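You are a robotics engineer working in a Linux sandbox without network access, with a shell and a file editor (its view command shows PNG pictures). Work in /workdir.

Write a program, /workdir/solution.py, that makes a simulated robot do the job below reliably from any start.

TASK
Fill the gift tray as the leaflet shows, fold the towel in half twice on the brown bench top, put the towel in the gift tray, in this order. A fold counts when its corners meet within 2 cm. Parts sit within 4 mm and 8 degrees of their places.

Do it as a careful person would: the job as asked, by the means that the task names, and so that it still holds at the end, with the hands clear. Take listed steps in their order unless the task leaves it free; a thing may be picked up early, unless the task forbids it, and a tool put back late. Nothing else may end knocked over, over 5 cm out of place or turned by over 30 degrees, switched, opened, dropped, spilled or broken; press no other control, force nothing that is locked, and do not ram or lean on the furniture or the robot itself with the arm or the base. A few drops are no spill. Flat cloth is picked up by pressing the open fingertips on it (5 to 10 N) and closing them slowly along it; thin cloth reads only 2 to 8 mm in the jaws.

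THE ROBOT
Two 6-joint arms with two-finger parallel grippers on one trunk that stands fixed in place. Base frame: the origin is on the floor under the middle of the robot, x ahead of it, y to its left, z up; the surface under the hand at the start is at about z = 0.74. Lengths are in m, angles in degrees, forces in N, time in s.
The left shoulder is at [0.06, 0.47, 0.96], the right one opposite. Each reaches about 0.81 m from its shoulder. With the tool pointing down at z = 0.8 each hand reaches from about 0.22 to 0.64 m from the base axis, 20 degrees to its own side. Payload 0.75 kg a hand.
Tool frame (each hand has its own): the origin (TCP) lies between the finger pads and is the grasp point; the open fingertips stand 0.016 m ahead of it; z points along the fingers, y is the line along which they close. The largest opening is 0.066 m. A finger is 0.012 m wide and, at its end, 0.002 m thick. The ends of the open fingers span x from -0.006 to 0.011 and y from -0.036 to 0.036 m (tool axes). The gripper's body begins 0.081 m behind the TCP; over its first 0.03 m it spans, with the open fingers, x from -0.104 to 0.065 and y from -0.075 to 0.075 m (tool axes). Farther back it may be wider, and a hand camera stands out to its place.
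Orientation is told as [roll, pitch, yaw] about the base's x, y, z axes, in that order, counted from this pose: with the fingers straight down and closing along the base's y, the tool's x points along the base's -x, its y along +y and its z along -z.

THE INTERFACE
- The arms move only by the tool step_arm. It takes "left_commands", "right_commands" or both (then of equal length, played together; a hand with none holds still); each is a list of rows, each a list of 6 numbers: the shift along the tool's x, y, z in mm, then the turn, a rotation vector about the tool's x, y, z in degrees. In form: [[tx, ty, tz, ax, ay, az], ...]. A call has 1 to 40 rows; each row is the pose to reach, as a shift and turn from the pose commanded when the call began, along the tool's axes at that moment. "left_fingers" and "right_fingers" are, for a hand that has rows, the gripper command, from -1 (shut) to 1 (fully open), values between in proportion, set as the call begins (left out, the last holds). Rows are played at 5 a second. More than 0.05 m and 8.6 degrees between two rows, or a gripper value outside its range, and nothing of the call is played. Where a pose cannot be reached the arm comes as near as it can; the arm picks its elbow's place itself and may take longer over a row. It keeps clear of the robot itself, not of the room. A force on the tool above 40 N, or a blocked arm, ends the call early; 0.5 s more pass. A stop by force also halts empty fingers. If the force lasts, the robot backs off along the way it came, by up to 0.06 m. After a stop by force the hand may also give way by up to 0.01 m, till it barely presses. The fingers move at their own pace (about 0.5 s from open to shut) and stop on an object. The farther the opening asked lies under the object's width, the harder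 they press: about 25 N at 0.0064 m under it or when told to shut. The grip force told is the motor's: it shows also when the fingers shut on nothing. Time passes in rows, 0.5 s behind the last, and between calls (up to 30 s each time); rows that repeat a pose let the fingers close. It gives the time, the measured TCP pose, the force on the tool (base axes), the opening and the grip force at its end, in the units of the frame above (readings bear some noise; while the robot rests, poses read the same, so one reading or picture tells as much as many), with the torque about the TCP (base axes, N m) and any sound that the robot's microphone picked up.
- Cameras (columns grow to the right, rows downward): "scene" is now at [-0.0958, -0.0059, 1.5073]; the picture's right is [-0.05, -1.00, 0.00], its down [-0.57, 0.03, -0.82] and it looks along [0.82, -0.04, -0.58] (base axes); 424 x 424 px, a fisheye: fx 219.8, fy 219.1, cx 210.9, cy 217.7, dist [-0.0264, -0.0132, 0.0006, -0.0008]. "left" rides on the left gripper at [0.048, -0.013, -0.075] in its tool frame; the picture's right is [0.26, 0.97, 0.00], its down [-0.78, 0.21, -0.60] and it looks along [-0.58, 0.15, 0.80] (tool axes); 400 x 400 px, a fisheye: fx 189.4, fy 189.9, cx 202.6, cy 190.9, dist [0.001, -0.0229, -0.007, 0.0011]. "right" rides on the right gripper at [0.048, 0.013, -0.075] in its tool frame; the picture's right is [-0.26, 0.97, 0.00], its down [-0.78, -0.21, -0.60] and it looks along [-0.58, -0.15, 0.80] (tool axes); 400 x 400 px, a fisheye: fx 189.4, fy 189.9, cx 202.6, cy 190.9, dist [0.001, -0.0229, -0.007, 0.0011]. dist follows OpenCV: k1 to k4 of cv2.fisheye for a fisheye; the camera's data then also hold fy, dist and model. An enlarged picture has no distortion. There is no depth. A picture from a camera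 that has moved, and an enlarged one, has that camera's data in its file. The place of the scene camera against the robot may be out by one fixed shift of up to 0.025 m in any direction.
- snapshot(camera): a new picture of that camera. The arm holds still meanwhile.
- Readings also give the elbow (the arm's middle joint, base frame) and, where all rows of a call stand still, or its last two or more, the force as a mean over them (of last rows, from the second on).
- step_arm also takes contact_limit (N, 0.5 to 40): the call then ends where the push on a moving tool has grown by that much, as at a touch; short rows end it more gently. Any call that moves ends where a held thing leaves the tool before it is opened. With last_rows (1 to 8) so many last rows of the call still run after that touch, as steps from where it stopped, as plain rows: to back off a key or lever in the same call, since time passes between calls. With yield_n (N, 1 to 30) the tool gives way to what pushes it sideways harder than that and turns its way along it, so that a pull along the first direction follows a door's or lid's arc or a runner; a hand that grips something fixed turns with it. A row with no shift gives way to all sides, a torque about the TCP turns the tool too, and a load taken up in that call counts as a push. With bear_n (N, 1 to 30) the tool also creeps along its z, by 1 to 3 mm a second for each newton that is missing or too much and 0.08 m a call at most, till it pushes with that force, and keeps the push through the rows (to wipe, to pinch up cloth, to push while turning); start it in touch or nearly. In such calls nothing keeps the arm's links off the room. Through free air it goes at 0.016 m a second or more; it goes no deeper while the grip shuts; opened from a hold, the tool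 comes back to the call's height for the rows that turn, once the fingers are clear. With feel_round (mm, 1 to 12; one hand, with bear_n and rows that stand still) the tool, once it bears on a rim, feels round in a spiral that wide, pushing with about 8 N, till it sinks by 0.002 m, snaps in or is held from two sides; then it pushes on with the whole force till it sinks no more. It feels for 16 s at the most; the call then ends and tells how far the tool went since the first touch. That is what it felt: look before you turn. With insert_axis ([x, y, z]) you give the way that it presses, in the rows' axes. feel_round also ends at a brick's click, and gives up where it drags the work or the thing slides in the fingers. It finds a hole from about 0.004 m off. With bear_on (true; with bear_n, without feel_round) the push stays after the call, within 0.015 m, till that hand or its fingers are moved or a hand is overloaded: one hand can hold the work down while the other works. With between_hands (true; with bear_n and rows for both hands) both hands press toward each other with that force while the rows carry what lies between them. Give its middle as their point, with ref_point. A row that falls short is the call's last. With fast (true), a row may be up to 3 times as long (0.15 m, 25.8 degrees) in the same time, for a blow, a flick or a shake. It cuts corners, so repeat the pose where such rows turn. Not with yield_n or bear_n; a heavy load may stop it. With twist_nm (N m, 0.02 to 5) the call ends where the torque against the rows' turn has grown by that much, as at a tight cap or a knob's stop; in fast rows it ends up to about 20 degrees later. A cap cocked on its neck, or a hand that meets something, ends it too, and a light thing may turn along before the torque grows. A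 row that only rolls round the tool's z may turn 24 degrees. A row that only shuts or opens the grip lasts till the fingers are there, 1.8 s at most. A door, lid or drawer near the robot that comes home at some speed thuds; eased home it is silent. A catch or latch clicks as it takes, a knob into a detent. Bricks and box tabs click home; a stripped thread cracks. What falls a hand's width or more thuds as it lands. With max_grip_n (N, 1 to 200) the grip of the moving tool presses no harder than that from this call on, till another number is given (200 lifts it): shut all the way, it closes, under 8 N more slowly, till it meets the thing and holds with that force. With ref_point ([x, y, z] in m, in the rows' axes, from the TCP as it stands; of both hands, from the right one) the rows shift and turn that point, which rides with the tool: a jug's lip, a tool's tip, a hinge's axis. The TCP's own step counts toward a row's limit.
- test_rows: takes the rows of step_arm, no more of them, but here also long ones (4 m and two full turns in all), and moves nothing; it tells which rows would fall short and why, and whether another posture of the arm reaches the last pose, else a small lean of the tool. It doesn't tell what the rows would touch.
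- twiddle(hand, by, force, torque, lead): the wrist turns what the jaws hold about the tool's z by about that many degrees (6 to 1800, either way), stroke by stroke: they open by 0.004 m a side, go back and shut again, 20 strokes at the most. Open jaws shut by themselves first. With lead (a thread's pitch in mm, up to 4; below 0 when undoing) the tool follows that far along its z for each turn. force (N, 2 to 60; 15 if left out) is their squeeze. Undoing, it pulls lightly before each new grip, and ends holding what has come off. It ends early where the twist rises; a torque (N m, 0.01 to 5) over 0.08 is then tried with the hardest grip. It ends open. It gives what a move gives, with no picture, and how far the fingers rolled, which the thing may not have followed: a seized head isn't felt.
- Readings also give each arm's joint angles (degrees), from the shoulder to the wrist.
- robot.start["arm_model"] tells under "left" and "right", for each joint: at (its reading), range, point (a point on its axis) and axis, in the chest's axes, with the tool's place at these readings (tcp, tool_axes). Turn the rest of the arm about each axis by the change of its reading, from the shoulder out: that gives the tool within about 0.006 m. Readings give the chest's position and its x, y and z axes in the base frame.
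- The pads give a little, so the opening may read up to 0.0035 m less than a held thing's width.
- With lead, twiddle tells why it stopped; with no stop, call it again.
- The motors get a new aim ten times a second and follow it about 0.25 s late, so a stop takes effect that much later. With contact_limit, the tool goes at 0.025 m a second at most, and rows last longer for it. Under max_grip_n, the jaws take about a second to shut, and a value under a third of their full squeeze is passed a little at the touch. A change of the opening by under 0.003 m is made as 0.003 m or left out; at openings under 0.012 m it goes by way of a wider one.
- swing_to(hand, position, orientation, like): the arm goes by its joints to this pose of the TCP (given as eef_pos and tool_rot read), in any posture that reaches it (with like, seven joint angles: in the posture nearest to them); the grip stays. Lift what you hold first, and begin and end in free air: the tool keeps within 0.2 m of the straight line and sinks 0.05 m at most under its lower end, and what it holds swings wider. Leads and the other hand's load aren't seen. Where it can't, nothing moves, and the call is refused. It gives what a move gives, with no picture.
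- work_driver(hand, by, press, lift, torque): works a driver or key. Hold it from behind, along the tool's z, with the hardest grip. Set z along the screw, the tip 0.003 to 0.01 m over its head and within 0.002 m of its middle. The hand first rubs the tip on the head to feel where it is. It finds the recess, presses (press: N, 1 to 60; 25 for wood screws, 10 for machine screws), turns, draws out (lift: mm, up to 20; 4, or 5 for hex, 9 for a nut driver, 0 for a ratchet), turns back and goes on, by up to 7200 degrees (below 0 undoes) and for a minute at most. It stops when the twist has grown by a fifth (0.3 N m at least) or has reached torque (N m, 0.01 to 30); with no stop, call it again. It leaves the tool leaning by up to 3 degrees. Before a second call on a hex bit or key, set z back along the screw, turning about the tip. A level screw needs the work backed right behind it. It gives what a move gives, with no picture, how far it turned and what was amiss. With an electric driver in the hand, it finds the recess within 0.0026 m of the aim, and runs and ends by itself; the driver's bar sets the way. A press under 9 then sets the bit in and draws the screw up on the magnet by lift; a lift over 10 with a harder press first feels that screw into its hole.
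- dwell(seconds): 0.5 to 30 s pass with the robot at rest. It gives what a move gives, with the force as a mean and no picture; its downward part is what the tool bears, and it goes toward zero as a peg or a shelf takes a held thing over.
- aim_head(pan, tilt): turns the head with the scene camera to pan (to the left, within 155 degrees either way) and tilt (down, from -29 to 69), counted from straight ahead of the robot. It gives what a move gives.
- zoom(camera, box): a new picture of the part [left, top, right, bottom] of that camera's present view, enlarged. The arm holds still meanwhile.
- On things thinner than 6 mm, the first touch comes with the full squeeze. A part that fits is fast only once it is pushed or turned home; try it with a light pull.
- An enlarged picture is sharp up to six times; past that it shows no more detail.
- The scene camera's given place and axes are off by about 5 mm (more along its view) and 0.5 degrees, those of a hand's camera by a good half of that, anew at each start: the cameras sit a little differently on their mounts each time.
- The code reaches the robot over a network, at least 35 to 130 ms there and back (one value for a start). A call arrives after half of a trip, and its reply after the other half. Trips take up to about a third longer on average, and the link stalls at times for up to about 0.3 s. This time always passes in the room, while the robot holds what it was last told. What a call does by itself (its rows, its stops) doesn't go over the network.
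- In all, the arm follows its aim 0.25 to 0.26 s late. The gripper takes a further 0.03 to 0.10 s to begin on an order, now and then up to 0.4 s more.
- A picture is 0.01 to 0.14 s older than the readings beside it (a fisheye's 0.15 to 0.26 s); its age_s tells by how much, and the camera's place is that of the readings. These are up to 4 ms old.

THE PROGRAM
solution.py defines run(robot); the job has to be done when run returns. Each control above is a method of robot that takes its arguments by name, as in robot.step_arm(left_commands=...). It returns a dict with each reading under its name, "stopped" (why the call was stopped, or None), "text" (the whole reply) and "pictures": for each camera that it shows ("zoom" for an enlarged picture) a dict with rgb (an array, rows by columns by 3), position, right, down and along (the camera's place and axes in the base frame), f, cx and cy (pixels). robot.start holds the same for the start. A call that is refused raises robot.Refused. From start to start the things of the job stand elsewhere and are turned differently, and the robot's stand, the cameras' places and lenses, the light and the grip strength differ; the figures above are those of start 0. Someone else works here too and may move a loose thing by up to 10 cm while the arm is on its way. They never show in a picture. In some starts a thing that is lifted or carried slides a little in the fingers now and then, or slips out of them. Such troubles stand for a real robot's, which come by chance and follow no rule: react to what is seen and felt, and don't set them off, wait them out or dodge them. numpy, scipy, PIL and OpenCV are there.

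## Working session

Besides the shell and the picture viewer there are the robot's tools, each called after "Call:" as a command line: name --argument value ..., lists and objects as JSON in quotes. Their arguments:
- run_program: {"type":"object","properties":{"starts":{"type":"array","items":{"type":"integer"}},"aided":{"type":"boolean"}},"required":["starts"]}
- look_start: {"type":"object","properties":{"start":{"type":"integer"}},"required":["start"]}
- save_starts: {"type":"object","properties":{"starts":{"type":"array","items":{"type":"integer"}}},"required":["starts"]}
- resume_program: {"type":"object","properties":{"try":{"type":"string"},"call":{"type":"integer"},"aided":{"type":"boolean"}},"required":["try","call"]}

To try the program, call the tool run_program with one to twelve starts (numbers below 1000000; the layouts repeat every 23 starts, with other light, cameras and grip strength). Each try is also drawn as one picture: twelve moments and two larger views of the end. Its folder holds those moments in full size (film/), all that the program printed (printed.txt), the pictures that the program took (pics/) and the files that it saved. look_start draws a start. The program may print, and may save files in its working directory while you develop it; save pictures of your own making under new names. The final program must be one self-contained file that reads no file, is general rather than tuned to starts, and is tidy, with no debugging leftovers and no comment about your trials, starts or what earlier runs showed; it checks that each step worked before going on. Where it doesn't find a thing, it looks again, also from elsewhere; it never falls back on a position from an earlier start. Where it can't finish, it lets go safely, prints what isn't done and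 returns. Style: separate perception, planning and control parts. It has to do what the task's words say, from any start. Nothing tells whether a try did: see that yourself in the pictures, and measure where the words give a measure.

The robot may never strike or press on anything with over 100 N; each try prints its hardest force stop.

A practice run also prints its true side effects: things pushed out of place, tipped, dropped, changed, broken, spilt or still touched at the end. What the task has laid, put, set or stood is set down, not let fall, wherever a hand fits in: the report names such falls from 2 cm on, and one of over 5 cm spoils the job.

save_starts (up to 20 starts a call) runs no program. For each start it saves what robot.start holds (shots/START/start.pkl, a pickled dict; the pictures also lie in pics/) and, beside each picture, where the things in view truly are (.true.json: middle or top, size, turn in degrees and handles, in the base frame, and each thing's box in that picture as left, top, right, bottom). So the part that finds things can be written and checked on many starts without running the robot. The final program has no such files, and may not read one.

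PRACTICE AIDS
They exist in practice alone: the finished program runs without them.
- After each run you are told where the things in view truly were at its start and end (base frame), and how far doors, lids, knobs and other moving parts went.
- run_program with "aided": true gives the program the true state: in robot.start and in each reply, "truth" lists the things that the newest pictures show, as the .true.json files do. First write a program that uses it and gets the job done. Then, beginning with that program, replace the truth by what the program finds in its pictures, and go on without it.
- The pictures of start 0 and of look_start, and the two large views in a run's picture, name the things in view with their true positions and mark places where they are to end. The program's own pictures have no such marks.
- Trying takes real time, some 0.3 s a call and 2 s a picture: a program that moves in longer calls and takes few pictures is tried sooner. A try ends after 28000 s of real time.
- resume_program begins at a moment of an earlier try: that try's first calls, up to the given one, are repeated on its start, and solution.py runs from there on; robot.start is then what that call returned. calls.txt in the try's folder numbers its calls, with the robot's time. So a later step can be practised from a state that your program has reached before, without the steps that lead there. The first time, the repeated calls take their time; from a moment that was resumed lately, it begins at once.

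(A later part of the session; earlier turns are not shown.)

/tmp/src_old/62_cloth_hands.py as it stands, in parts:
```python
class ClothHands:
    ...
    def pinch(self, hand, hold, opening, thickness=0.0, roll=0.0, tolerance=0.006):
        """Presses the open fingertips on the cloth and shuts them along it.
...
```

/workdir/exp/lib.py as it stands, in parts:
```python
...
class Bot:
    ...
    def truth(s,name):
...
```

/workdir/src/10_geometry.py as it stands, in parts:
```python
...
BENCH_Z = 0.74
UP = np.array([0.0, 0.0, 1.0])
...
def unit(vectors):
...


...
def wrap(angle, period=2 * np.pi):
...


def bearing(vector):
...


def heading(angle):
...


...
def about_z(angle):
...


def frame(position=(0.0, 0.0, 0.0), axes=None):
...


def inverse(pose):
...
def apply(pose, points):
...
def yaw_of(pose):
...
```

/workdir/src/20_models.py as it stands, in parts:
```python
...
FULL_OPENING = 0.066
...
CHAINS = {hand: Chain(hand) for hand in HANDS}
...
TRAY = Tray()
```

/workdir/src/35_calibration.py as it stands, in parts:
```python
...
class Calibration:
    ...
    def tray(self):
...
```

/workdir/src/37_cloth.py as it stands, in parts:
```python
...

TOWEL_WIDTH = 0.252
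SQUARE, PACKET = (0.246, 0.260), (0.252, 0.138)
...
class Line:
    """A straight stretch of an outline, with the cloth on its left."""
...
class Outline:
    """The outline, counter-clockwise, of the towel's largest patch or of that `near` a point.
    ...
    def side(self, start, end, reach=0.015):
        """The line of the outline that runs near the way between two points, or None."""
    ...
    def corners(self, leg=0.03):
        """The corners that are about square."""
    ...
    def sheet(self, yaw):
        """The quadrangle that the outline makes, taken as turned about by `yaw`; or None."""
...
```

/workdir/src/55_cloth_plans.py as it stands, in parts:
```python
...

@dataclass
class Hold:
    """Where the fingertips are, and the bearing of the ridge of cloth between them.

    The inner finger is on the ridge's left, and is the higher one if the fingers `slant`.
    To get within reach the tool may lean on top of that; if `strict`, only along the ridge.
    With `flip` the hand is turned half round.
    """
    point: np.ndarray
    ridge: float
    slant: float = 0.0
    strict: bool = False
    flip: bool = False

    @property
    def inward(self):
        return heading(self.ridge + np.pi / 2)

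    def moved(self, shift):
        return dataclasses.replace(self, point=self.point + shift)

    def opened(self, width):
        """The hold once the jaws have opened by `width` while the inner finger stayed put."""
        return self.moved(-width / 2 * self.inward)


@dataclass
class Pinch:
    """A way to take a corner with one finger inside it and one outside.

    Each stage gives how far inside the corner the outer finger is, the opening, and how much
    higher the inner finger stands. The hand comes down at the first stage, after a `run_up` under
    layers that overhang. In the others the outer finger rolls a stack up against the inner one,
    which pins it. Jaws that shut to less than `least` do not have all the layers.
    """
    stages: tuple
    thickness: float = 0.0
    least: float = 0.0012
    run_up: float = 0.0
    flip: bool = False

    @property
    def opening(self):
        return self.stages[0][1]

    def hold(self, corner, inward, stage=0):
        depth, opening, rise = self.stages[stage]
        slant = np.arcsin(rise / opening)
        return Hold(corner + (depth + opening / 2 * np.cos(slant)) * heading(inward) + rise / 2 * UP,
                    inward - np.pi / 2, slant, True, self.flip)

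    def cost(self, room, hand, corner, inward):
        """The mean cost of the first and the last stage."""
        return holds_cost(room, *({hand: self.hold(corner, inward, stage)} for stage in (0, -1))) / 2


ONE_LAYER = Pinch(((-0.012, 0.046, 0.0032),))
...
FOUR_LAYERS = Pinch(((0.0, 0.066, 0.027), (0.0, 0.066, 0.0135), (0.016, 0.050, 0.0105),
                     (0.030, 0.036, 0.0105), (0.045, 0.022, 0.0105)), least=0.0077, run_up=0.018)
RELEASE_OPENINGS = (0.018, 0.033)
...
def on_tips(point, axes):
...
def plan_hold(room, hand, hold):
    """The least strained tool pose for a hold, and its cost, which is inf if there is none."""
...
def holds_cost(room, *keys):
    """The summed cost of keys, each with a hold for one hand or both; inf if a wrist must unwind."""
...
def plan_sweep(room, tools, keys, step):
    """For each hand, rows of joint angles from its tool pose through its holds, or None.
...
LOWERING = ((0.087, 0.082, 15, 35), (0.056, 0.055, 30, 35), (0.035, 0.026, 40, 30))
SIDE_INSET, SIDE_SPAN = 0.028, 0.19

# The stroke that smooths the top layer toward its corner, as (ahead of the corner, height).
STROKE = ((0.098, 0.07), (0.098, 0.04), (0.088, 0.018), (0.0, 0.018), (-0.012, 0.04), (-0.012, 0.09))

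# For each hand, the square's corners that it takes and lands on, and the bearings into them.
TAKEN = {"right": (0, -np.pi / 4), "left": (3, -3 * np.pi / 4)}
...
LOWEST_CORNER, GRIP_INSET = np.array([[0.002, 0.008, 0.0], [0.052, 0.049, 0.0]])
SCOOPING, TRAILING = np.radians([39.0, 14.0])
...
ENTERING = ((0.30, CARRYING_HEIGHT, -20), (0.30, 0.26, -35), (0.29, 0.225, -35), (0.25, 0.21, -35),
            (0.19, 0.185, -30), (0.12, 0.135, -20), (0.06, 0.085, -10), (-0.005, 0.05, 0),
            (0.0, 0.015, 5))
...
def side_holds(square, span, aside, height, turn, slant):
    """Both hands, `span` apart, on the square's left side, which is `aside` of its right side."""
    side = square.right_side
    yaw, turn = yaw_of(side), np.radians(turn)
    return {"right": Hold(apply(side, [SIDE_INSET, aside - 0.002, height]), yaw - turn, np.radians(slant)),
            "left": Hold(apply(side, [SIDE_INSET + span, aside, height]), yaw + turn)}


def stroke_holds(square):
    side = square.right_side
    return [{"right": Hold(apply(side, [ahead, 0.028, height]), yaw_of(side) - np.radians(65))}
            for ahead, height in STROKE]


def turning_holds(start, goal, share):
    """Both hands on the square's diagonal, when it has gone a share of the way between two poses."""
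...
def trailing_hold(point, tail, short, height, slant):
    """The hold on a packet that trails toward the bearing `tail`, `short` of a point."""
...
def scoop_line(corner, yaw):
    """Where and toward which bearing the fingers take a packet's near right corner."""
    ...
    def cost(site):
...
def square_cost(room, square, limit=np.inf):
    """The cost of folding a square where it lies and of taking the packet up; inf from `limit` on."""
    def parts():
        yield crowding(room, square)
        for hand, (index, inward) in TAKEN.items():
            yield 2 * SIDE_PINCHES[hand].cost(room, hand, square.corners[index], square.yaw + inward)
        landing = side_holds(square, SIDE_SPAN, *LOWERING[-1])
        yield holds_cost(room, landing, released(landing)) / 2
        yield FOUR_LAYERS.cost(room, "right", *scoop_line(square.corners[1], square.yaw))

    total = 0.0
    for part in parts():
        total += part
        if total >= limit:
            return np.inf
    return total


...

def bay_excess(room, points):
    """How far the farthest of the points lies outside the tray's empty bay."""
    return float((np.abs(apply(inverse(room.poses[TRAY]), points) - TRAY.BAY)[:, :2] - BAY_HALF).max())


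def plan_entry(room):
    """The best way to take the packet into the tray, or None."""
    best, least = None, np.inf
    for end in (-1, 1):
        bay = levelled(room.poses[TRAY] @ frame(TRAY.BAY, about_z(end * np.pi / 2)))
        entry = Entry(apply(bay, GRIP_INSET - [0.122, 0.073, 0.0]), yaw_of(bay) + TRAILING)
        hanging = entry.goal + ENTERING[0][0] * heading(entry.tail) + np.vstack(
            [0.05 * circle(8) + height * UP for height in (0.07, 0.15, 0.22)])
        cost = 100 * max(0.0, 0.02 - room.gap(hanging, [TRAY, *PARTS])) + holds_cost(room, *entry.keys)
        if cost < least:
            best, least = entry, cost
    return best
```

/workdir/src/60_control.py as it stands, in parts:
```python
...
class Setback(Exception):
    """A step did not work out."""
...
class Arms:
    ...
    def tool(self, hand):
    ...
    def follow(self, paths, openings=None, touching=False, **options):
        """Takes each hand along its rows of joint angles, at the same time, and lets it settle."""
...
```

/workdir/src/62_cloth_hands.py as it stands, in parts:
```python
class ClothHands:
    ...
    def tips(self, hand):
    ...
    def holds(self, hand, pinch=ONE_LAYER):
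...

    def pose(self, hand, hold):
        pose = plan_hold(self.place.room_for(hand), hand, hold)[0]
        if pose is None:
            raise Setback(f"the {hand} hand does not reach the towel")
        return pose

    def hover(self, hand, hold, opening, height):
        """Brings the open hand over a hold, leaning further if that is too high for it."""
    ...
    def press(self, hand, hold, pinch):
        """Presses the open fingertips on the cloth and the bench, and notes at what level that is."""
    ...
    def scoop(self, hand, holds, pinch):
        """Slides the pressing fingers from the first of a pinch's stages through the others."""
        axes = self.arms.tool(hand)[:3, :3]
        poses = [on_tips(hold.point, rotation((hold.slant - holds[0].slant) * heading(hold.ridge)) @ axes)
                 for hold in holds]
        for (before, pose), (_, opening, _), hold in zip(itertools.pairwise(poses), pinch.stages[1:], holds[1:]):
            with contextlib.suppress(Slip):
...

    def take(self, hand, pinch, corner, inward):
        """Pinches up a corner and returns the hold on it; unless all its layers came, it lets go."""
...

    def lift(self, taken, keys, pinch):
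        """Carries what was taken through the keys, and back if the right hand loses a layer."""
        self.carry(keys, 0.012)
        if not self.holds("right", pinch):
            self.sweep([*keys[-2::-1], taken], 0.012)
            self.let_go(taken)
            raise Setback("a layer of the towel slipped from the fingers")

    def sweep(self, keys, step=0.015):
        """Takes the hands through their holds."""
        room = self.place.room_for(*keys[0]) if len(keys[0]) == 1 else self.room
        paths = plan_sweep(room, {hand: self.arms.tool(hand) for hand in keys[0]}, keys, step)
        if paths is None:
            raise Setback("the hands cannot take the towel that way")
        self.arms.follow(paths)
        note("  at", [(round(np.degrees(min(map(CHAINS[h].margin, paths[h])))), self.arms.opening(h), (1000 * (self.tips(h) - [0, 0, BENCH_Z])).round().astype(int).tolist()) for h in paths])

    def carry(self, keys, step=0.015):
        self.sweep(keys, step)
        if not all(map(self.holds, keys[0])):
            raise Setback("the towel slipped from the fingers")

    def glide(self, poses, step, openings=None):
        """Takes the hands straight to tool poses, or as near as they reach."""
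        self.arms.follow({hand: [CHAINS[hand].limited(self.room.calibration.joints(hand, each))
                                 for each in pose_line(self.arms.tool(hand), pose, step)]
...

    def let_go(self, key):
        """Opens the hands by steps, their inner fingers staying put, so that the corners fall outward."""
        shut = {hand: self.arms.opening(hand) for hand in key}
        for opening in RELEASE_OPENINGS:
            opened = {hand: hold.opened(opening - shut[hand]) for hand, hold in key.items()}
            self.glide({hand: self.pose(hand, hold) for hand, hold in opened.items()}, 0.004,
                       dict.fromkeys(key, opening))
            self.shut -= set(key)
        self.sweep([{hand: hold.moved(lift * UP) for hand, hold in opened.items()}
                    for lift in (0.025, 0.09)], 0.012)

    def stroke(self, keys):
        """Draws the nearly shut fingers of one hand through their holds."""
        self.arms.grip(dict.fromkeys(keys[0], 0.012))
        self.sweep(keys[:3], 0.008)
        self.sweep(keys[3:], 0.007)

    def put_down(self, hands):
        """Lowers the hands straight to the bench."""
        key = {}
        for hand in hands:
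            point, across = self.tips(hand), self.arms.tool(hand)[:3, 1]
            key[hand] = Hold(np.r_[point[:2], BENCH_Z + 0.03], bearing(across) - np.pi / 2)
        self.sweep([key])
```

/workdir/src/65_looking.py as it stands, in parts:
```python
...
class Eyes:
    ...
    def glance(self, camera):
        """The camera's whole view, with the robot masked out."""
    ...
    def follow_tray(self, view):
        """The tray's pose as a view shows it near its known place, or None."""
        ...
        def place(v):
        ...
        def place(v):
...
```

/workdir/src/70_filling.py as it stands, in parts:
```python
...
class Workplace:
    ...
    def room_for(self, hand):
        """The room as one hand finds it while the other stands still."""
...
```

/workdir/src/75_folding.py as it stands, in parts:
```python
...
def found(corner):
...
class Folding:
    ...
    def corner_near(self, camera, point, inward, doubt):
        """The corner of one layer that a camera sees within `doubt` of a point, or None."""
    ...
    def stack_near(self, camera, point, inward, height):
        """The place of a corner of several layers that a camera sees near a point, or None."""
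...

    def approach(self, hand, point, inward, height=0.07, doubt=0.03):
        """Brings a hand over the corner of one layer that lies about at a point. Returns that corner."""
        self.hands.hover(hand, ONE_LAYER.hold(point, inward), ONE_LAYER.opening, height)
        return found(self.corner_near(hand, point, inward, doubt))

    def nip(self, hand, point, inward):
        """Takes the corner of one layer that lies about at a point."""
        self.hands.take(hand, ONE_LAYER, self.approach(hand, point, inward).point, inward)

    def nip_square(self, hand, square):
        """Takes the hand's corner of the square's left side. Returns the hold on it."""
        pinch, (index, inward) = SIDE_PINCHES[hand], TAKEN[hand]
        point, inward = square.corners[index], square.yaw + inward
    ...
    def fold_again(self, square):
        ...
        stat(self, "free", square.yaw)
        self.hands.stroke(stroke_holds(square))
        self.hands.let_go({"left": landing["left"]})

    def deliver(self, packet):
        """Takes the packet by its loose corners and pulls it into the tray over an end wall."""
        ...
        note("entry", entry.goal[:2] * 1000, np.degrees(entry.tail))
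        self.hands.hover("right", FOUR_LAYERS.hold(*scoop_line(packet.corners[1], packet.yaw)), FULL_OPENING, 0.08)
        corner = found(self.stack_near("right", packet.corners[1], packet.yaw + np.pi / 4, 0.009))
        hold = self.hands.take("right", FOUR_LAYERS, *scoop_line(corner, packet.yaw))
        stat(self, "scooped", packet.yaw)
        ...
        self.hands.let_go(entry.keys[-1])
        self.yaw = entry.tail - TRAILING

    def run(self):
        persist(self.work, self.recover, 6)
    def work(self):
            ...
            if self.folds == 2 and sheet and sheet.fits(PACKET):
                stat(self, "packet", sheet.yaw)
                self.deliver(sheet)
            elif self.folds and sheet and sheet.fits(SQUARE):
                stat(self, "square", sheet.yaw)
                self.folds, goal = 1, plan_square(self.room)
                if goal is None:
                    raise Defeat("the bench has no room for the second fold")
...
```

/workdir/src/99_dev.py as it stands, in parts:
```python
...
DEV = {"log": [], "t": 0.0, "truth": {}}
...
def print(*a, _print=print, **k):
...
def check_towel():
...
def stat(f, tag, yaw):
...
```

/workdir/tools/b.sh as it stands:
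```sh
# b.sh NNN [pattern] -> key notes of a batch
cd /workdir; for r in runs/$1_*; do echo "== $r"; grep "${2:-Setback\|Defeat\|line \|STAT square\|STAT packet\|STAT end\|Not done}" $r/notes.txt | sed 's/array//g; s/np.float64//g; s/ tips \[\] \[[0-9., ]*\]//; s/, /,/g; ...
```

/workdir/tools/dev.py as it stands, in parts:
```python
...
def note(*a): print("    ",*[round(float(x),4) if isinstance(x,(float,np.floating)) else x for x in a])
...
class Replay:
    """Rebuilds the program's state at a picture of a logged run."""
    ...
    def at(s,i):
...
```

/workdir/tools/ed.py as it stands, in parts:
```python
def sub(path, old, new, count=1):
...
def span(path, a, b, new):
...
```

```bash
cd /workdir && f=runs/082_start0/solution.py; grep -n "TWO_LAYERS = \|CREASE = \|FOUR_LAYERS = \|^RAISING\|^LOWERING\|^SIDE_INSET\|^STROKE\|^LANDING" -A1 $f | cut -c1-200; grep -n "def scoop" -A14 $f; grep -n "def side_holds" -A10 $f;  grep -n "def fold_again" -A26 $f; sh tools/b.sh 082 "STAT nipped\|STAT land2\|STAT free\|STAT packet" 170 | head -50
```

```text
272:    OUTLINE, CREASE = range(2)
273-
--
1550:CREASE = Pinch(depth=0.040, opening=0.054, thickness=0.006, rise=0.0038)
1551:TWO_LAYERS = Pinch(depth=0.046, opening=0.062, thickness=0.006, rise=0.007,
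1552-                   scooping=(0.043, 0.028, 0.016), pinned=0.005)
1553:FOUR_LAYERS = Pinch(depth=0.057, opening=0.066, thickness=0.008, rise=0.0135,
1554-                    scooping=(0.05, 0.036, 0.022), pinned=0.0105)
--
1652:LANDING = {"left": (0.014, -0.024), "right": (-0.002, 0.003)}
1653-
--
1655:RAISING = ((0.185, 0.05, -35, 0), (0.16, 0.08, -18, 10), (0.125, 0.095, 0, 25))
1656:LOWERING = ((0.087, 0.082, 15, 35), (0.056, 0.055, 30, 35), (0.035, 0.026, 40, 30))
1657:SIDE_INSET, SIDE_SPAN = 0.026, 0.2
1658-
1713:def scoop_line(corner):
1714-    """Where and toward which bearing the fingers get under a packet's near right corner."""
1715-    inward = yaw_of(corner) + SCOOPING
1716-    return apply(corner, GRIP_INSET) - FOUR_LAYERS.depth * heading(inward), inward
1717-
1718-
1719-def square_at(pose):
1720-    return Sheet(apply(pose, np.array([[-1, 1, 0], [-1, -1, 0], [1, -1, 0], [1, 1, 0]]) * [*SQUARE, 0] / 2))
1721-
1722-
1723-def crowding(room, square):
1724-    """The cost of a square's nearness to the things on the bench and to its edge."""
1725-    rim = np.vstack([between(a, b, 9) for a, b in zip(square.corners, np.roll(square.corners, 1, axis=0))])
1726-    return 60 * (max(0.0, 0.03 - room.thing_gap(rim + 0.01 * UP))
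1727-                 + max(0.0, room.bench_edge + 0.022 - rim[:, 0].min()))
--
2061:    def scoop(self, hand, hold, pinch):
2062-        """Slides the outer finger under a stack, which the inner one keeps pinned."""
2063-        side, axes = np.sign(hold.slant), self.arms.tool(hand)[:3, :3]
2064-        inward = side * heading(hold.ridge + np.pi / 2)
2065-        pin = self.tips(hand) + pinch.opening / 2 * np.cos(hold.slant) * inward
2066-        for opening in pinch.scooping:
2067-            slant = side * np.arcsin(pinch.pinned / opening)
2068-            point = pin - opening / 2 * np.cos(slant) * inward
2069-            point[2] = self.tips(hand)[2]
2070-            path = pose_line(self.arms.tool(hand), on_tips(
2071-                point, rotation((slant - hold.slant) * heading(hold.ridge)) @ axes), 0.01)
2072-            with contextlib.suppress(Slip):
2073-                self.arms.trace({hand: path + path[-1:] * 4}, {hand: opening}, True, **self._pressing(hand))
2074-
2075-    def shut(self, hand):
1688:def side_holds(square, span, aside, height, turn, slant):
1689-    """Both hands, `span` apart, on the square's left side, which is `aside` of its right side."""
1690-    near, far = square.corners[1:3]
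1691-    side = frame(near, about_z(bearing(far - near)))
1692-    yaw, turn = yaw_of(side), np.radians(turn)
1693-    return {"right": Hold(apply(side, [SIDE_INSET, aside, height]), yaw - turn, np.radians(slant)),
1694-            "left": Hold(apply(side, [SIDE_INSET + span, aside, height]), yaw + turn)}
1695-
1696-
1697-def turning_holds(start, goal, share, height):
1698-    """Both hands on the square's diagonal, when it has gone a share of the way between two poses."""
2742:    def fold_again(self, square):
2743-        """Brings the square's left side over to its right side."""
2744-        for hand in ("right", "left"):
2745-            self.nip_square(hand, square)
2746-        stat(self, "nipped", square.yaw)
2747-        span = np.linalg.norm(self.hands.tips("left") - self.hands.tips("right")) + 0.002
2748-        square = square.moved_to(square.pose @ frame([-0.005, 0.012, 0.0]))
2749-        self.hands.carry([side_holds(square, span, *key) for key in RAISING], 0.012)
2750-        square = square.moved_to(square.pose @ frame([0.018, -0.008, 0.0]))
2751-        if not self.sight_side(square):
2752-            square = square.moved_to(square.pose @ frame([0.0, -0.025, 0.0]))
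2753-            self.hands.carry([side_holds(square, span, *RAISING[-1])], 0.012)
2754-            self.sight_side(square)
2755-        stat(self, "raised", square.yaw)
2756-        self.hands.carry([side_holds(square, span, *key) for key in LOWERING], 0.012)
2757-        stat(self, "land2", square.yaw)
2758-        self.hands.let_go(side_holds(square, span, *LOWERING[-1]),
2759-                          {"right": square.yaw - np.radians(130), "left": square.yaw - np.radians(50)},
2760-                          (0.018, 0.032))
2761-        self.folds, self.yaw = 2, square.yaw
2762-
2763-    def deliver(self, packet):
2764-        """Takes the packet by its loose corners and pulls it into the tray over an end wall."""
2765-        corner = frame(packet.corners[1], about_z(packet.yaw))
2766-        self.eyes.find_tray()
2767-        entry = plan_entry(self.room, corner)
2768-        if entry is None:
== runs/082_start0
[357 693s] STAT nipped 64 c2 [512,-73,3] c1 [30,219,28] c3 [6,-7,3] c4 [31,221,36] tips [[231,234,15],[35,213,13]] [0.0043,0.0046] gaps [1,9,221,229,228,223]
[365 708s] STAT land2 68 c2 [535,-82,3] c1 [21,16,43] c3 [6,-6,3] c4 [15,14,45] tips [[224,40,26],[26,22,25]] [0.0038,0.0043] gaps [6,9,26,23,27,21]
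[372 722s] STAT packet 71 c2 [536,-82,3] c1 [9,3,23] c3 [6,-8,4] c4 [0,-5,13] gaps [13,9,10,6,11,5]
== runs/082_start12
[371 700s] STAT nipped 56 c2 [479,-22,3] c1 [31,215,12] c3 [3,-6,5] c4 [23,211,21] tips [[227,230,12],[28,210,12]] [0.0044,0.0046] gaps [9,7,217,218,223,212]
[379 716s] STAT land2 58 c2 [485,-26,3] c1 [32,20,25] c3 [3,-6,5] c4 [24,23,35] tips [[219,32,24],[27,22,25]] [0.0041,0.0043] gaps [9,7,38,37,40,34]
[387 733s] STAT packet 59 c2 [486,-27,3] c1 [13,9,25] c3 [3,-7,6] c4 [1,-4,23] gaps [18,7,16,3,19,4]
== runs/082_start17
[349 654s] STAT nipped 62 c2 [507,-72,3] c1 [27,221,24] c3 [1,-8,6] c4 [22,216,34] tips [[228,235,15],[27,215,10]] [0.0043,0.0065] gaps [7,8,223,224,230,217]
[357 669s] STAT land2 65 c2 [525,-80,3] c1 [25,16,42] c3 [1,-7,6] c4 [12,22,43] tips [[227,42,26],[25,28,25]] [0.0041,0.0041] gaps [15,7,30,31,34,25]
[364 683s] STAT packet 68 c2 [525,-80,3] c1 [11,3,23] c3 [1,-8,6] c4 [5,-1,16] gaps [7,8,11,8,15,5]
== runs/082_start18
== runs/082_start19
[341 658s] STAT nipped 55 c2 [505,-48,3] c1 [30,222,8] c3 [5,-10,3] c4 [22,215,36] tips [[224,228,10],[27,218,8]] [0.0044,0.0036] gaps [11,11,224,226,234,216]
[349 674s] STAT land2 55 c2 [519,-56,3] c1 [46,163,3] c3 [5,-10,3] c4 [13,21,46] tips [[213,40,26],[21,35,23]] [0.0044,0.0027] gaps [145,11,169,33,178,25]
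[356 689s] STAT packet 55 c2 [519,-56,3] c1 [47,164,3] c3 [5,-10,3] c4 [1,-4,16] gaps [175,11,171,7,179,4]
== runs/082_start2
[314 617s] STAT nipped 57 c2 [479,-35,3] c1 [34,219,14] c3 [4,-13,9] c4 [14,206,33] tips [[224,231,14],[31,212,16]] [0.0065,0.0061] gaps [24,14,222,219,234,207]
[322 633s] STAT land2 61 c2 [498,-44,3] c1 [32,21,25] c3 [4,-13,9] c4 [7,19,41] tips [[217,36,26],[23,19,27]] [0.004,0.0058] gaps [25,13,38,32,44,20]
[329 648s] STAT packet 64 c2 [497,-46,3] c1 [16,7,24] c3 [4,-14,9] c4 [0,6,15] gaps [15,14,17,20,24,6]
== runs/082_start21
[458 887s] STAT nipped 66 c2 [497,13,3] c1 [39,216,15] c3 [4,-12,3] c4 [24,203,21] tips [[231,218,17],[36,211,13]] [0.0046,0.0044] gaps [20,13,219,216,230,205]
[466 903s] STAT land2 69 c2 [522,3,3] c1 [31,17,30] c3 [6,-10,3] c4 [13,28,35] tips [[216,38,25],[25,22,26]] [0.0042,0.0043] gaps [21,12,35,39,37,31]
[473 919s] STAT packet 75 c2 [522,3,3] c1 [16,-4,25] c3 [4,-11,3] c4 [2,1,23] gaps [15,12,16,13,14,2]
== runs/082_start3
[335 674s] STAT nipped 62 c2 [520,-43,3] c1 [31,216,13] c3 [13,-3,14] c4 [30,218,18] tips [[225,234,15],[27,213,10]] [0.0046,0.0065] gaps [2,13,218,222,220,220]
[343 689s] STAT land2 62 c2 [523,-43,3] c1 [33,25,30] c3 [12,-4,14] c4 [31,21,38] tips [[221,31,25],[26,30,27]] [0.0046,0.0065] gaps [4,13,41,31,35,37]
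[350 704s] STAT packet 59 c2 [523,-43,3] c1 [13,8,26] c3 [12,-3,13] c4 [17,-4,22] gaps [12,13,15,5,11,18]
== runs/082_start4
[353 674s] STAT nipped 56 c2 [480,-36,3] c1 [28,221,12] c3 [2,-8,4] c4 [20,212,15] tips [[224,231,15],[28,213,10]] [0.0044,0.0041] gaps [12,9,223,221,231,213]
[361 690s] STAT land2 58 c2 [490,-44,3] c1 [34,27,32] c3 [3,-8,5] c4 [20,28,30] tips [[219,35,26],[27,23,26]] [0.0041,0.003] gaps [14,8,43,40,47,35]
== runs/082_start5
[355 677s] STAT nipped 64 c2 [498,-71,3] c1 [25,219,11] c3 [0,-2,16] c4 [23,221,20] tips [[224,236,14],[26,214,10]] [0.0042,0.0064] gaps [3,2,221,225,223,222]
[363 692s] STAT land2 66 c2 [507,-75,3] c1 [29,28,28] c3 [1,-2,16] c4 [25,24,34] tips [[226,37,26],[26,27,25]] [0.0039,0.0062] gaps [5,2,40,36,41,35]
[370 706s] STAT packet 66 c2 [507,-75,3] c1 [10,9,26] c3 [-1,-4,10] c4 [2,-2,23] gaps [14,4,14,3,17,3]
== runs/082_start7
[305 605s] STAT nipped 63 c2 [505,-69,3] c1 [30,217,23] c3 [3,-12,13] c4 [20,205,19] tips [[225,233,12],[31,210,10]] [0.0043,0.0047] gaps [15,12,219,218,230,206]
[313 620s] STAT land2 66 c2 [521,-76,3] c1 [24,13,40] c3 [4,-10,17] c4 [8,26,36] tips [[218,38,26],[24,22,25]] [0.0039,0.0047] gaps [20,11,27,36,30,27]
[320 634s] STAT packet 68 c2 [522,-76,3] c1 [15,-3,29] c3 [4,-11,14] c4 [-2,-1,31] gaps [17,12,16,12,14,2]
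== runs/082_start8
```

```bash
cd /workdir && ls runs | tail -8; for r in runs/093*; do grep "====\|STAT end\|STAT land3\|STAT packet" $r/notes.txt | cut -c1-200; done; ls -t exp tools | head -30; grep -n "BAY\b\|BAY =" src/20_models.py | head
```

```text
092_start58
092_start59
092_start60
092_start62
092_start67
092_start68
093_start33
094_start33
[17 671s] STAT packet 64 c2 [508, -94, 3] c1 [-15, 18, 27] c3 [0, -5, 7] c4 [-1, -13, 16] tips [] [0.0328, 0.0118] gaps [34, 5, 24, 7, 28, 13]
[43 730s] STAT land3 85 c2 [526, -430, 23] c1 [0, 12, 68] c3 [7, -6, 29] c4 [13, -19, 61] tips [[9, -5, 18]] [0.0328, 0.0086] gaps [34, 9, 12, 14, 20, 23]
[47 737s] STAT end 85 c2 [551, -471, 7] c1 [-8, 24, 32] c3 [-2, -7, 11] c4 [-2, -8, 18] tips [[38, 19, 102]] [0.0328, 0.0326] gaps [33, 8, 26, 1, 32, 9]
[50 747s] ==== tamp 0.045 0.09 0.045 0.019
[51 747s] STAT end 85 c2 [584, -467, 7] c1 [-8, 14, 41] c3 [-3, -1, 12] c4 [-2, -1, 19] tips [[37, 51, 87]] [0.0328, 0.0116] gaps [17, 3, 17, 1, 16, 2]
[51 747s] ==== in bay [[0, 4, 41], [8, -10, 7], [5, -12, 12], [6, -11, 19]]
[54 757s] ==== tamp 0.045 0.09 0.045 0.016
[55 757s] STAT end 85 c2 [584, -465, 8] c1 [0, -3, 77] c3 [-5, 0, 14] c4 [-3, -2, 21] tips [[33, 52, 87]] [0.0328, 0.0116] gaps [3, 5, 3, 3, 6, 4]
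[55 757s] ==== in bay [[11, -13, 77], [10, -10, 8], [5, -11, 14], [7, -12, 21]]
[58 767s] ==== tamp 0.045 0.09 0.045 0.013
[59 767s] STAT end 85 c2 [584, -465, 8] c1 [2, -20, 77] c3 [-5, 0, 14] c4 [-3, -2, 21] tips [[34, 51, 87]] [0.0328, 0.0116] gaps [18, 5, 20, 3, 21, 4]
[59 767s] ==== in bay [[12, -30, 77], [10, -10, 8], [5, -11, 14], [7, -12, 21]]
[62 777s] ==== tamp 0.045 0.09 0.045 0.01
[63 777s] STAT end 85 c2 [583, -465, 8] c1 [1, -32, 64] c3 [-4, 0, 13] c4 [-3, -2, 21] tips [[34, 50, 87]] [0.0328, 0.0116] gaps [30, 4, 32, 2, 32, 4]
[63 777s] ==== in bay [[11, -41, 64], [10, -9, 8], [6, -9, 13], [7, -11, 21]]
exp:
v.py
w5.py
w4.py
w3.py
w2.py
w1.py
s1.py
d1.py
a4.py
a3.py
a2.py
a1.py
zp.py
z4.py
z3.py
z2.py
z1.py
zlib.py
y2.py
y1.py
ylib.py
x1.py
xlib.py
p.py
x3.py
x2.py
slib.py
s3.py
s2.py
291:    BAY = np.array([(ROW_FRONT + INNER[0]) / 2, 0.0, FLOOR])
```

```bash
cd /workdir && cat > /tmp/e1.py <<'EOF'
exec(open('/workdir/tools/ed.py').read())
span('55_cloth_plans.py','TWO_LAYERS = Pinch(','FOUR_LAYERS = Pinch(','''TWO_LAYERS = Pinch(((-0.016, 0.062, 0.007), (0.003, 0.043, 0.005), (0.018, 0.028, 0.005),
                    (0.030, 0.016, 0.005)), thickness=0.006, least=0.0037, flip=True, force=5.5)
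''')
sub('55_cloth_plans.py','least=0.0077, run_up=0.018)','least=0.0072, run_up=0.018)')
sub('55_cloth_plans.py','''    flip: bool = False

    @property
    def opening(self):''','''    flip: bool = False
    force: float = 4.5

    @property
    def opening(self):''')
sub('55_cloth_plans.py','''    which pins it. Jaws that shut to less than `least` do not have all the layers.''','''    which pins it with `force`. Jaws that shut to less than `least` do not have all the layers.''')
sub('55_cloth_plans.py','apply(side, [SIDE_INSET, aside - 0.002, height])','apply(side, [SIDE_INSET, aside - 0.004, height])')
sub('55_cloth_plans.py','SIDE_INSET, SIDE_SPAN = 0.028, 0.19','SIDE_INSET, SIDE_SPAN = 0.026, 0.2')
span('55_cloth_plans.py','# The stroke that smooths','# For each hand, the square','''# How the square's near right corner gives way, at the most, as the second fold is made.
CREEP = frame([0.0, -0.025, 0.0], about_z(np.radians(8)))

''')
span('55_cloth_plans.py','def stroke_holds(','def turning_holds(','''def stroke_holds(origin, start, end, turn):
    """The holds that draw the right hand's fingertips between two points, given in a frame."""
    start, end = apply(origin, start), apply(origin, end)
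    slope = 0.007 * unit(end - start)
    return [{"right": Hold(point, yaw_of(origin) + np.radians(turn))}
            for point in (start - slope + 0.052 * UP, start - slope + 0.022 * UP, start,
                          end, end + slope + 0.022 * UP, end + slope + 0.072 * UP)]


def smoothing_holds(square):
    """The stroke that smooths the top layer toward its corner after the second fold."""
    return stroke_holds(square.right_side, [0.067, 0.028, 0.018], [0.035, 0.028, 0.018], -65)


def clearing_holds(packet):
    """The stroke that slides the packet's near end away from what stands on its right."""
    return stroke_holds(packet.right_side, [0.07, 0.065, 0.011], [0.07, 0.11, 0.011], -65)


''')
sub('55_cloth_plans.py','''def square_at(pose):''','''def scoop_cost(room, corner):
    """The cost of taking a packet up, given the frame at its near right corner."""
    return FOUR_LAYERS.cost(room, "right", *scoop_line(corner[:3, 3], yaw_of(corner)))


def square_at(pose):''')
sub('55_cloth_plans.py','''        yield FOUR_LAYERS.cost(room, "right", *scoop_line(square.corners[1], square.yaw))
''','''        yield scoop_cost(room, square.right_side) / 2
        yield min(scoop_cost(room, square.right_side @ CREEP) / 2, 1.5)
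''')
span('55_cloth_plans.py','''@dataclass
class Entry:''','def bay_excess(','''@dataclass
class Entry:
    """A way into the tray. The packet's loose corners go to `corner`, a frame in a corner of the bay."""
    corner: np.ndarray

    @property
    def goal(self):
        return apply(self.corner, GRIP_INSET + [0.0, 0.01, 0.0])

    @property
    def tail(self):
        return yaw_of(self.corner) + TRAILING

    @property
    def keys(self):
        return [trailing_hold(self.goal, self.tail, *key) for key in ENTERING]

    def squaring_holds(self, length, height):
        """The stroke that draws the top layer toward the bay's side, which stops the layers below."""
        return stroke_holds(self.corner, [0.045, 0.055 + length, height], [0.045, 0.055, height], -51)

    def lookouts(self):
        """Holds from which the right hand's camera may see the packet's fold."""
        return [{"right": Hold(apply(self.corner, [0.045, aside, 0.10]), yaw_of(self.corner) + np.radians(turn))}
                for aside, turn in ((0.06, 0), (0.05, -25), (0.03, -51))]


''')
sub('55_cloth_plans.py','''        entry = Entry(apply(bay, GRIP_INSET - [0.122, 0.073, 0.0]), yaw_of(bay) + TRAILING)''','''        entry = Entry(bay @ frame([-0.122, -0.083, 0.0]))''')

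span('62_cloth_hands.py','        for (before, pose), (_, opening, _), hold in zip(','    def take(','''        for (before, pose), (_, opening, _) in zip(itertools.pairwise(poses), pinch.stages[1:]):
            with contextlib.suppress(Slip):
                self.arms.press(hand, opening, pinch.force, self.arms.tool(hand) @ inverse(before) @ pose)

''')
span('62_cloth_hands.py','    def lift(','    def glide(','''    def lift(self, taken, keys, pinch):
        """Carries what was taken through the keys, and back if the right hand loses a layer."""
        paths = self.carry(keys, 0.012)
        if not self.holds("right", pinch):
            self.arms.follow({hand: path[::-1] for hand, path in paths.items()})
            self.let_go(taken)
            raise Setback("a layer of the towel slipped from the fingers")

    def sweep(self, keys, step=0.015):
        """Takes the hands through their holds. Returns the rows of joint angles that they passed."""
        room = self.place.room_for(*keys[0]) if len(keys[0]) == 1 else self.room
        paths = plan_sweep(room, {hand: self.arms.tool(hand) for hand in keys[0]}, keys, step)
        if paths is None:
            raise Setback("the hands cannot take the towel that way")
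        self.arms.follow(paths)
        note("  at", [(round(np.degrees(min(map(CHAINS[h].margin, paths[h])))), self.arms.opening(h), (1000 * (self.tips(h) - [0, 0, BENCH_Z])).round().astype(int).tolist()) for h in paths])
        return paths

    def carry(self, keys, step=0.015):
        paths = self.sweep(keys, step)
        if not all(map(self.holds, keys[0])):
            raise Setback("the towel slipped from the fingers")
        return paths

''')
span('62_cloth_hands.py','    def let_go(','    def stroke(','''    def let_go(self, key):
        """Opens the hands by steps, their inner fingers staying put, so that the corners fall outward."""
        def pose(hand, hold):
            planned = plan_hold(self.place.room_for(hand), hand, hold)[0]
            return on_tips(hold.point, self.arms.tool(hand)[:3, :3]) if planned is None else planned

        shut = {hand: self.arms.opening(hand) for hand in key}
        for opening in RELEASE_OPENINGS:
            opened = {hand: hold.opened(opening - shut[hand]) for hand, hold in key.items()}
            self.glide({hand: pose(hand, hold) for hand, hold in opened.items()}, 0.004,
                       dict.fromkeys(key, opening))
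            self.shut -= set(key)
        rising = [{hand: hold.moved(lift * UP) for hand, hold in opened.items()} for lift in (0.025, 0.09)]
        if self.reaches(*rising):
            self.sweep(rising, 0.012)
        else:
            self.glide({hand: pose(hand, hold) for hand, hold in rising[-1].items()}, 0.012)

''')
sub('62_cloth_hands.py','''    def pose(self, hand, hold):''','''    def room_for(self, key):
        return self.place.room_for(*key) if len(key) == 1 else self.room

    def reaches(self, *keys):
        return holds_cost(self.room_for(keys[0]), *keys) < np.inf

    def pose(self, hand, hold):''')
sub('62_cloth_hands.py','''        room = self.place.room_for(*keys[0]) if len(keys[0]) == 1 else self.room
        paths = plan_sweep(room, {hand''','''        paths = plan_sweep(self.room_for(keys[0]), {hand''')
span('62_cloth_hands.py','    def put_down(',None,'''    def put_down(self, hands):
        """Lowers the hands to the bench, where they can take the corners up again."""
        key = {}
        for hand in hands:
            x, y, _ = self.tips(hand)
            point = [max(x, self.room.bench_edge + 0.05), max(y, -0.02) if hand == "left" else y, BENCH_Z + 0.03]
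            key[hand] = Hold(np.array(point), bearing(self.arms.tool(hand)[:3, 1]) - np.pi / 2)
        self.sweep([key])
''')

span('75_folding.py','    def approach(','    def nip(','''    def approach(self, hand, point, inward, height=0.07, doubt=0.03):
        """Brings a hand over the corner of one layer that lies about at a point. Returns that corner."""
        for shift in ([0.0, 0.0, 0.0], [-0.025, 0.025, 0.0], [-0.01, -0.03, 0.0], [0.03, 0.0, 0.0]):
            hold = ONE_LAYER.hold(point + about_z(inward) @ shift, inward)
            if self.hands.reaches({hand: hold}):
                self.hands.hover(hand, hold, ONE_LAYER.opening, height)
                corner = self.corner_near(hand, point, inward, doubt)
                if corner is not None:
                    return corner
        raise Setback(f"the {hand} hand does not find the towel's corner")

''')
sub('75_folding.py','self.hands.stroke(stroke_holds(square))','''if self.hands.reaches(*smoothing_holds(square)):
            self.hands.stroke(smoothing_holds(square))''')
sub('75_folding.py','''        self.yaw = entry.tail - TRAILING

''','''        self.yaw = yaw_of(entry.corner)
        stat(self, "in", self.yaw)
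        self.square_up(entry)

    def overhang(self, entry):
        """How far the packet's outer corners lie from the bay's side, on average, or None.

        The place of its fold tells that, as the corners themselves hide each other.
        """
        ends = apply(entry.corner, [[0.12, 0.14, 0.0], [0.0, 0.14, 0.0]])
        for key in filter(self.hands.reaches, entry.lookouts()):
            self.hands.sweep([key])
            view, before = self.eyes.glance("right"), self.room.poses[TRAY]
            check_towel()
            self.eyes.follow_tray(view)
            entry.corner = self.room.poses[TRAY] @ inverse(before) @ entry.corner
            fold = Outline(view, 0.011, ends.mean(0)).side(*ends, 0.04)
            note("  fold", fold and 1000 * apply(inverse(entry.corner), fold.point), fold and np.degrees(wrap(bearing(-fold.way) - self.yaw)), "true", (1000 * apply(inverse(entry.corner), np.array(DEV["truth"]["towel"]["own_corners"])[DEV.get("order", [0, 1, 2, 3])])).round().astype(int).tolist() if DEV["truth"].get("towel") else "")
            if fold is not None:
                crossing = fold.crossing(Line(apply(entry.corner, [0.045, 0.0, 0.0]), heading(self.yaw + np.pi / 2)))
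                return apply(inverse(entry.corner), crossing)[1] - FOLD_WIDTH
        return None

    def square_up(self, entry):
        """Evens up the packet's loose corners against the side of the bay."""
        for _ in range(3):
            gap = self.overhang(entry)
            note("  overhang", gap)
            if gap is None or gap < 0.005:
                return
            keys = entry.squaring_holds(min(gap, 0.05) - 0.001, 0.018)
            if self.hands.reaches(*keys):
                self.hands.stroke(keys)

''')
sub('37_cloth.py','TOWEL_WIDTH = 0.252','TOWEL_WIDTH, FOLD_WIDTH = 0.252, 0.123')
sub('75_folding.py','''                stat(self, "packet", sheet.yaw)
                self.deliver(sheet)''','''                stat(self, "packet", sheet.yaw)
                if scoop_cost(self.room, sheet.right_side @ frame([0.0, -0.004, 0.0])) < np.inf:
                    self.deliver(sheet)
                else:
                    self.hands.hover("right", clearing_holds(sheet)[0]["right"], 0.012, 0.0)
                    self.hands.stroke(clearing_holds(sheet))''')
EOF
python3 /tmp/e1.py && sh build.sh && python3 tools/lint.py; grep -n "def levelled" -A6 src/10_geometry.py; grep -n "def room_for" -A40 src/70_filling.py; grep -n "def persist" -A18 src/70_filling.py; cat tools/dev.py | head -60
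```

```text
3198 solution.py
undefined experiment run
unused globals ['Chain', 'check_folds', 'zlib']
unused methods []
91:def levelled(pose):
92-    """The pose set upright on the bench."""
93-    return frame([pose[0, 3], pose[1, 3], BENCH_Z], about_z(yaw_of(pose)))
94-
95-
96-def tool_axes(yaw, tilt=0.0, spin=0.0):
97-    """Fingers down, spun about themselves, then leaning by `tilt` toward the bearing `yaw`."""
34:    def room_for(self, hand):
35-        """The room as one hand finds it while the other stands still."""
36-        other, = set(HANDS) - {hand}
37-        return self.room.beside(other, self.arms.joints(other))
38-
39-    def route(self, hand, pose, opening=None, load=None):
40-        """Rows to a tool pose. `load` is a part and its pose in the tool's frame."""
41-        shape = gripper_points(round(max(opening or 0.0, self.arms.opening(hand)), 3))
42-        if load:
43-            shape = np.vstack([shape, scattered(apply(load[1], load[0].cloud[::5]), 0.012)])
44-        rows = plan_travel(self.room_for(hand), hand, self.arms.joints(hand),
45-                           self.calibration.joints(hand, pose), shape, load[:1] if load else ())
46-        if rows is None:
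47-            raise Setback(f"there is no clear way for the {hand} hand")
48-        return rows
49-
50-    def travel(self, hand, pose, opening=None, load=None):
51-        self.arms.follow({hand: self.route(hand, pose, opening, load)},
52-                         {} if opening is None else {hand: opening})
53-
54-    def back_off(self, *hands):
55-        """Lifts the hands that are low down, as far as they can go straight up."""
56-        for hand in hands:
57-            tool = self.arms.tool(hand)
58-            poses = (shifted(tool, lift * UP) for lift in np.arange(BENCH_Z + 0.2 - tool[2, 3], 0.01, -0.02))
59-            pose = next((pose for pose in poses if self.room.reach(hand, pose) > 0.0), None)
60-            if pose is not None:
61-                with contextlib.suppress(Setback):
62-                    self.arms.line(hand, pose, 0.015)
63-
64-    def parking(self, hand, load):
65-        """Where a hand waits; with a load, it keeps its slant."""
66-        if load is None:
67-            return PARKED[hand]
68-        axes = self.arms.tool(hand)[:3, :3]
69-        poses = [frame(PARKED[hand][:3, 3] + [0.1, 0.0, -0.06], about_z(turn) @ axes)
70-                 for turn in np.radians(np.arange(0, 360, 15))]
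71-        return max(poses, key=lambda pose: self.room.reach(hand, pose))
72-
73-    def park(self, *hands):
74-        """Takes the hands out of the scene camera's way."""
7:def persist(work, recover, patience):
8-    """Does the work; after each setback, up to `patience` times, it recovers and goes on."""
9-    for attempt in range(patience + 1):
10-        try:
11-            if attempt:
12-                recover()
13-            return work()
14-        except Setback as setback:
15-            print(f"Setback: {setback}.")
16-            reason = str(setback)
17-    raise Defeat(reason)
18-
19-
20-class Workplace:
21-    """The robot at its bench: finds its bearings and moves its arms about safely."""
22-
23-    HEAD = {"pan": 0.0, "tilt": 50.0}
24-
25-    def __init__(self, robot):
import glob,sys,pickle,time,json
sys.path.insert(0,'/workdir/tools')
exec(''.join(open(f).read() for f in sorted(glob.glob('/workdir/src/*.py'))))
del print
def note(*a): print("    ",*[round(float(x),4) if isinstance(x,(float,np.floating)) else x for x in a])
from logs import pics
from mont import montage
np.set_printoptions(precision=1,suppress=True,linewidth=170)
NAMED={p.name:p for p in (*PARTS,LEAFLET)}; NAMED['tray']=TRAY
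def true_pose(truth,name):
    for t in truth:
        if t['name']==name and 'centre' in t: return frame(t['centre'][:2]+[t['foot_top_z'][0]],about_z(np.radians(t['yaw'])))
def show(view,k=1.0,gain=110):
    im=np.clip(view.rgb[...,::-1]*gain*(0.5+0.5*view.open[...,None]),0,255).astype(np.uint8); return cv2.resize(im,None,fx=k,fy=k,interpolation=cv2.INTER_CUBIC)
def dot(im,u,k,col,r=14):
    if np.all(np.abs(u)<3000): cv2.circle(im,tuple((((np.asarray(u)+.5)*k-.5)*16).astype(int)),r,col,-1,cv2.LINE_AA,4)
def draw(view,items,k=1.0,im=None):
    if im is None: im=show(view,k)
    for model,pose in items:
        e=model.edges(apply(inverse(pose),view.eye)); sc=min(2,np.sqrt(view.focal[0]/190))
        for u in view.project(apply(pose,e.points)): dot(im,u,k,(255,0,255))
        P,px,n,_=match_edges(view,model,pose,2.5*sc); u=view.project(apply(pose,P)) if len(P) else []
        for a,b,c in zip(u,px,n):
            dot(im,a,k,(0,255,0) if abs((a-b)@c)<.9*sc else (255,255,0))
    return im
class Replay:
    """Rebuilds the program's state at a picture of a logged run."""
    def __init__(s,run):
        s.P=pics(run); s.start={**s.P[0]['state'],'pictures':{p['cam']:p['pic'] for p in s.P if p['i']<=3*('base' in s.P[0]['state'])}}; s.Refused=Exception; s.place=Workplace(s)
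        s.bal={}
        base=s.P[0]['state'].get('base')
        if base:
            s.place.calibration.mounts=base['mounts']; s.bal=dict(base['balances']); s.place.eyes.balances=dict(s.bal); return
        for p in s.P[3:]:
            if p['name']=='snapshot' and p['cam'] not in s.bal: s.at(p['i']); s.bal[p['cam']]=s.place.eyes.balances[p['cam']]=s.view.balance
    def at(s,i):
        p=s.p=[p for p in s.P if p['i']==i][0]; pl=s.place
        pl.calibration.errors=p['errors']; pl.arms.readings=p['state']; pl.room.poses={NAMED[k]:v for k,v in p['room'].items() if k in NAMED}
        s.view=pl.eyes._view(p['cam'],p['pic']); s.truth={t['name']:t for t in p['truth'] or [] if 'centre' in t}
        return s.view
    def true(s,part):
        t=s.truth[getattr(part,'name','gift tray')]; return frame(np.array(t['centre'])-part.middle,about_z(np.radians(t['yaw'])))
def plan_image(view,z=0.744,k=0.001,box=(0.15,0.75,-0.2,0.6)):
    xs=np.arange(box[1],box[0],-k); ys=np.arange(box[3],box[2],-k)
    g=np.stack(np.broadcast_arrays(xs[:,None],ys,z),-1)
    return sample(show(view),view.project(g)), lambda p: np.array([(box[3]-p[1])/k,(box[1]-p[0])/k])
class Shot:
    def __init__(s,k):
        s.start=pickle.load(open(f'/workdir/shots/{k}/start.pkl','rb')); s.Refused=Exception; s.place=Workplace(s)
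        s.view=s.place.eyes._view('scene',s.start['pictures']['scene'])
        s.truth={t['name']:t for t in json.load(open(f'/workdir/shots/{k}/pics/000_scene.true.json'))['things']}
```

```bash
cd /workdir && cat > /tmp/e2.py <<'EOF'
exec(open('/workdir/tools/ed.py').read())
span('62_cloth_hands.py','    def stroke(','    def put_down(','''    def stroke(self, keys):
        """Draws the nearly shut fingers of the right hand through their holds."""
        self.hover("right", keys[0]["right"], 0.012, 0.0)
        self.sweep(keys[1:3], 0.008)
        self.sweep(keys[3:], 0.007)

''')
sub('75_folding.py','''        if self.hands.reaches(*smoothing_holds(square)):
''','''        with contextlib.suppress(Setback):
''')
sub('75_folding.py','''            self.hands.sweep([key])
            view,''','''            self.hands.hover("right", key["right"], 0.012, 0.0)
            view,''')
span('75_folding.py','''                if scoop_cost(self.room, sheet.right_side @''','''            elif self.folds and sheet''','''                self.deliver(sheet)
''')
span('75_folding.py','''        self.hands.hover("right", FOUR_LAYERS.hold(''','''        hold = self.hands.take("right", FOUR''','''        corner = packet.corners[1]
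        if scoop_cost(self.room, corner, packet.yaw) < np.inf:
            self.hands.hover("right", FOUR_LAYERS.hold(*scoop_line(corner, packet.yaw)), FULL_OPENING, 0.08)
            corner = found(self.stack_near("right", corner, packet.yaw + np.pi / 4, 0.009))
        if scoop_cost(self.room, corner, packet.yaw) == np.inf:
            return self.hands.stroke(clearing_holds(packet))
''')
span('55_cloth_plans.py','def scoop_cost(','def square_at(','''def scoop_cost(room, corner, yaw):
    return FOUR_LAYERS.cost(room, "right", *scoop_line(corner, yaw))


''')
span('55_cloth_plans.py','        yield scoop_cost(room, square.right_side) / 2','    total = 0.0','''        yield scoop_cost(room, square.corners[1], square.yaw) / 2
        crept = square.right_side @ CREEP
        yield min(scoop_cost(room, crept[:3, 3], yaw_of(crept)) / 2, 1.5)

''')
EOF
python3 /tmp/e2.py && sh build.sh && python3 tools/lint.py; sed -n 73,110p src/70_filling.py
cat > /tmp/t1.py <<'EOF'
exec(open('/workdir/tools/dev.py').read())
for run in sorted(glob.glob('runs/092_*')):
    R=Replay(run); 
    i=[p['i'] for p in R.P if p['cam']=='scene'][-1]
    R.at(i); room=R.place.room
    import re
    room.bench_edge=0.2
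    e=plan_entry(room)
    print(run, [round(holds_cost(room,k),1) for k in e.lookouts()], [round(holds_cost(room,*e.squaring_holds(l,0.018)),1) for l in (0.01,0.03,0.05)], end=' ')
    t=R.truth.get('towel')
    if t: 
        c=np.array(t['own_corners']); c=c[np.argsort(c[:,2])]
        print((apply(inverse(e.corner),c)*1000).round().astype(int).tolist())
EOF
python3 /tmp/t1.py
```

```text
3198 solution.py
undefined experiment run
unused globals ['Chain', 'check_folds', 'zlib']
unused methods []
    def park(self, *hands):
        """Takes the hands out of the scene camera's way."""
        paths = {hand: self.route(hand, PARKED[hand]) for hand in hands
                 if self.arms.miss(hand, PARKED[hand]) > 0.03}
        if paths:
            self.arms.follow(paths)

    def survey(self):
        """Finds the tray, the leaflet and the parts, and calibrates the arms on the tray."""
        for hand in HANDS:
            self.arms.swing(hand, PARKED[hand])
        self.park(*HANDS)
        self.robot.aim_head(**self.HEAD)
        for _ in range(3):
            view, fit = self.eyes.find_tray()
            self.calibration.restart(self.room.poses[TRAY])
            self.calibration.add("scene", view, fit)
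            self.find_things(PARTS)
            counts = [self.show_tray_to(hand) for hand in ("right", "left")]
            self.eyes.find_tray()
            moved = difference(self.room.poses[TRAY], self.calibration.tray)
            note("survey", counts, moved * 1000)
            if counts[0] >= 3 and counts[1] >= 2 and np.linalg.norm(moved[[0, 1, 5]] * [1, 1, 0.2]) < 0.005:
                self.find_things(PARTS)
                return
        raise Setback("the cameras do not agree on where the gift tray is")

    def show_tray_to(self, hand):
        """Calibrates an arm by views of the tray. Returns how many of them were of use."""
        count = 0
        self.room.put_tray(self.calibration.tray)
        for pose in plan_tray_views(self.room, hand, self.calibration.tray):
            self.travel(hand, pose, FULL_OPENING)
            view = self.eyes.past_parts(self.eyes.glance(hand))
            fit = sight_tray([view], self.calibration.tray, 0.012, 0.03 if count else 0.06)
            note("sight", hand, fit and (fit.matched, fit.expected, fit.values * 1000))
            if fit is not None:
                self.calibration.add(hand, view, fit)Traceback (most recent call last):
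  File "/tmp/t1.py", line 3, in <module>
    R=Replay(run);
  File "<string>", line 29, in __init__
  File "/workdir/tools/logs.py", line 8, in pics
    for i,(n,k,r) in enumerate(pickle.load(open(f'/workdir/runs/{run}/log.pkl','rb'))):
                                           ~~~~^^^^^^^^^^^^^^^^^^^^^^^^^^^^^^^^^^^^^
FileNotFoundError: [Errno 2] No such file or directory: '/workdir/runs/runs/092_start47/log.pkl'
```

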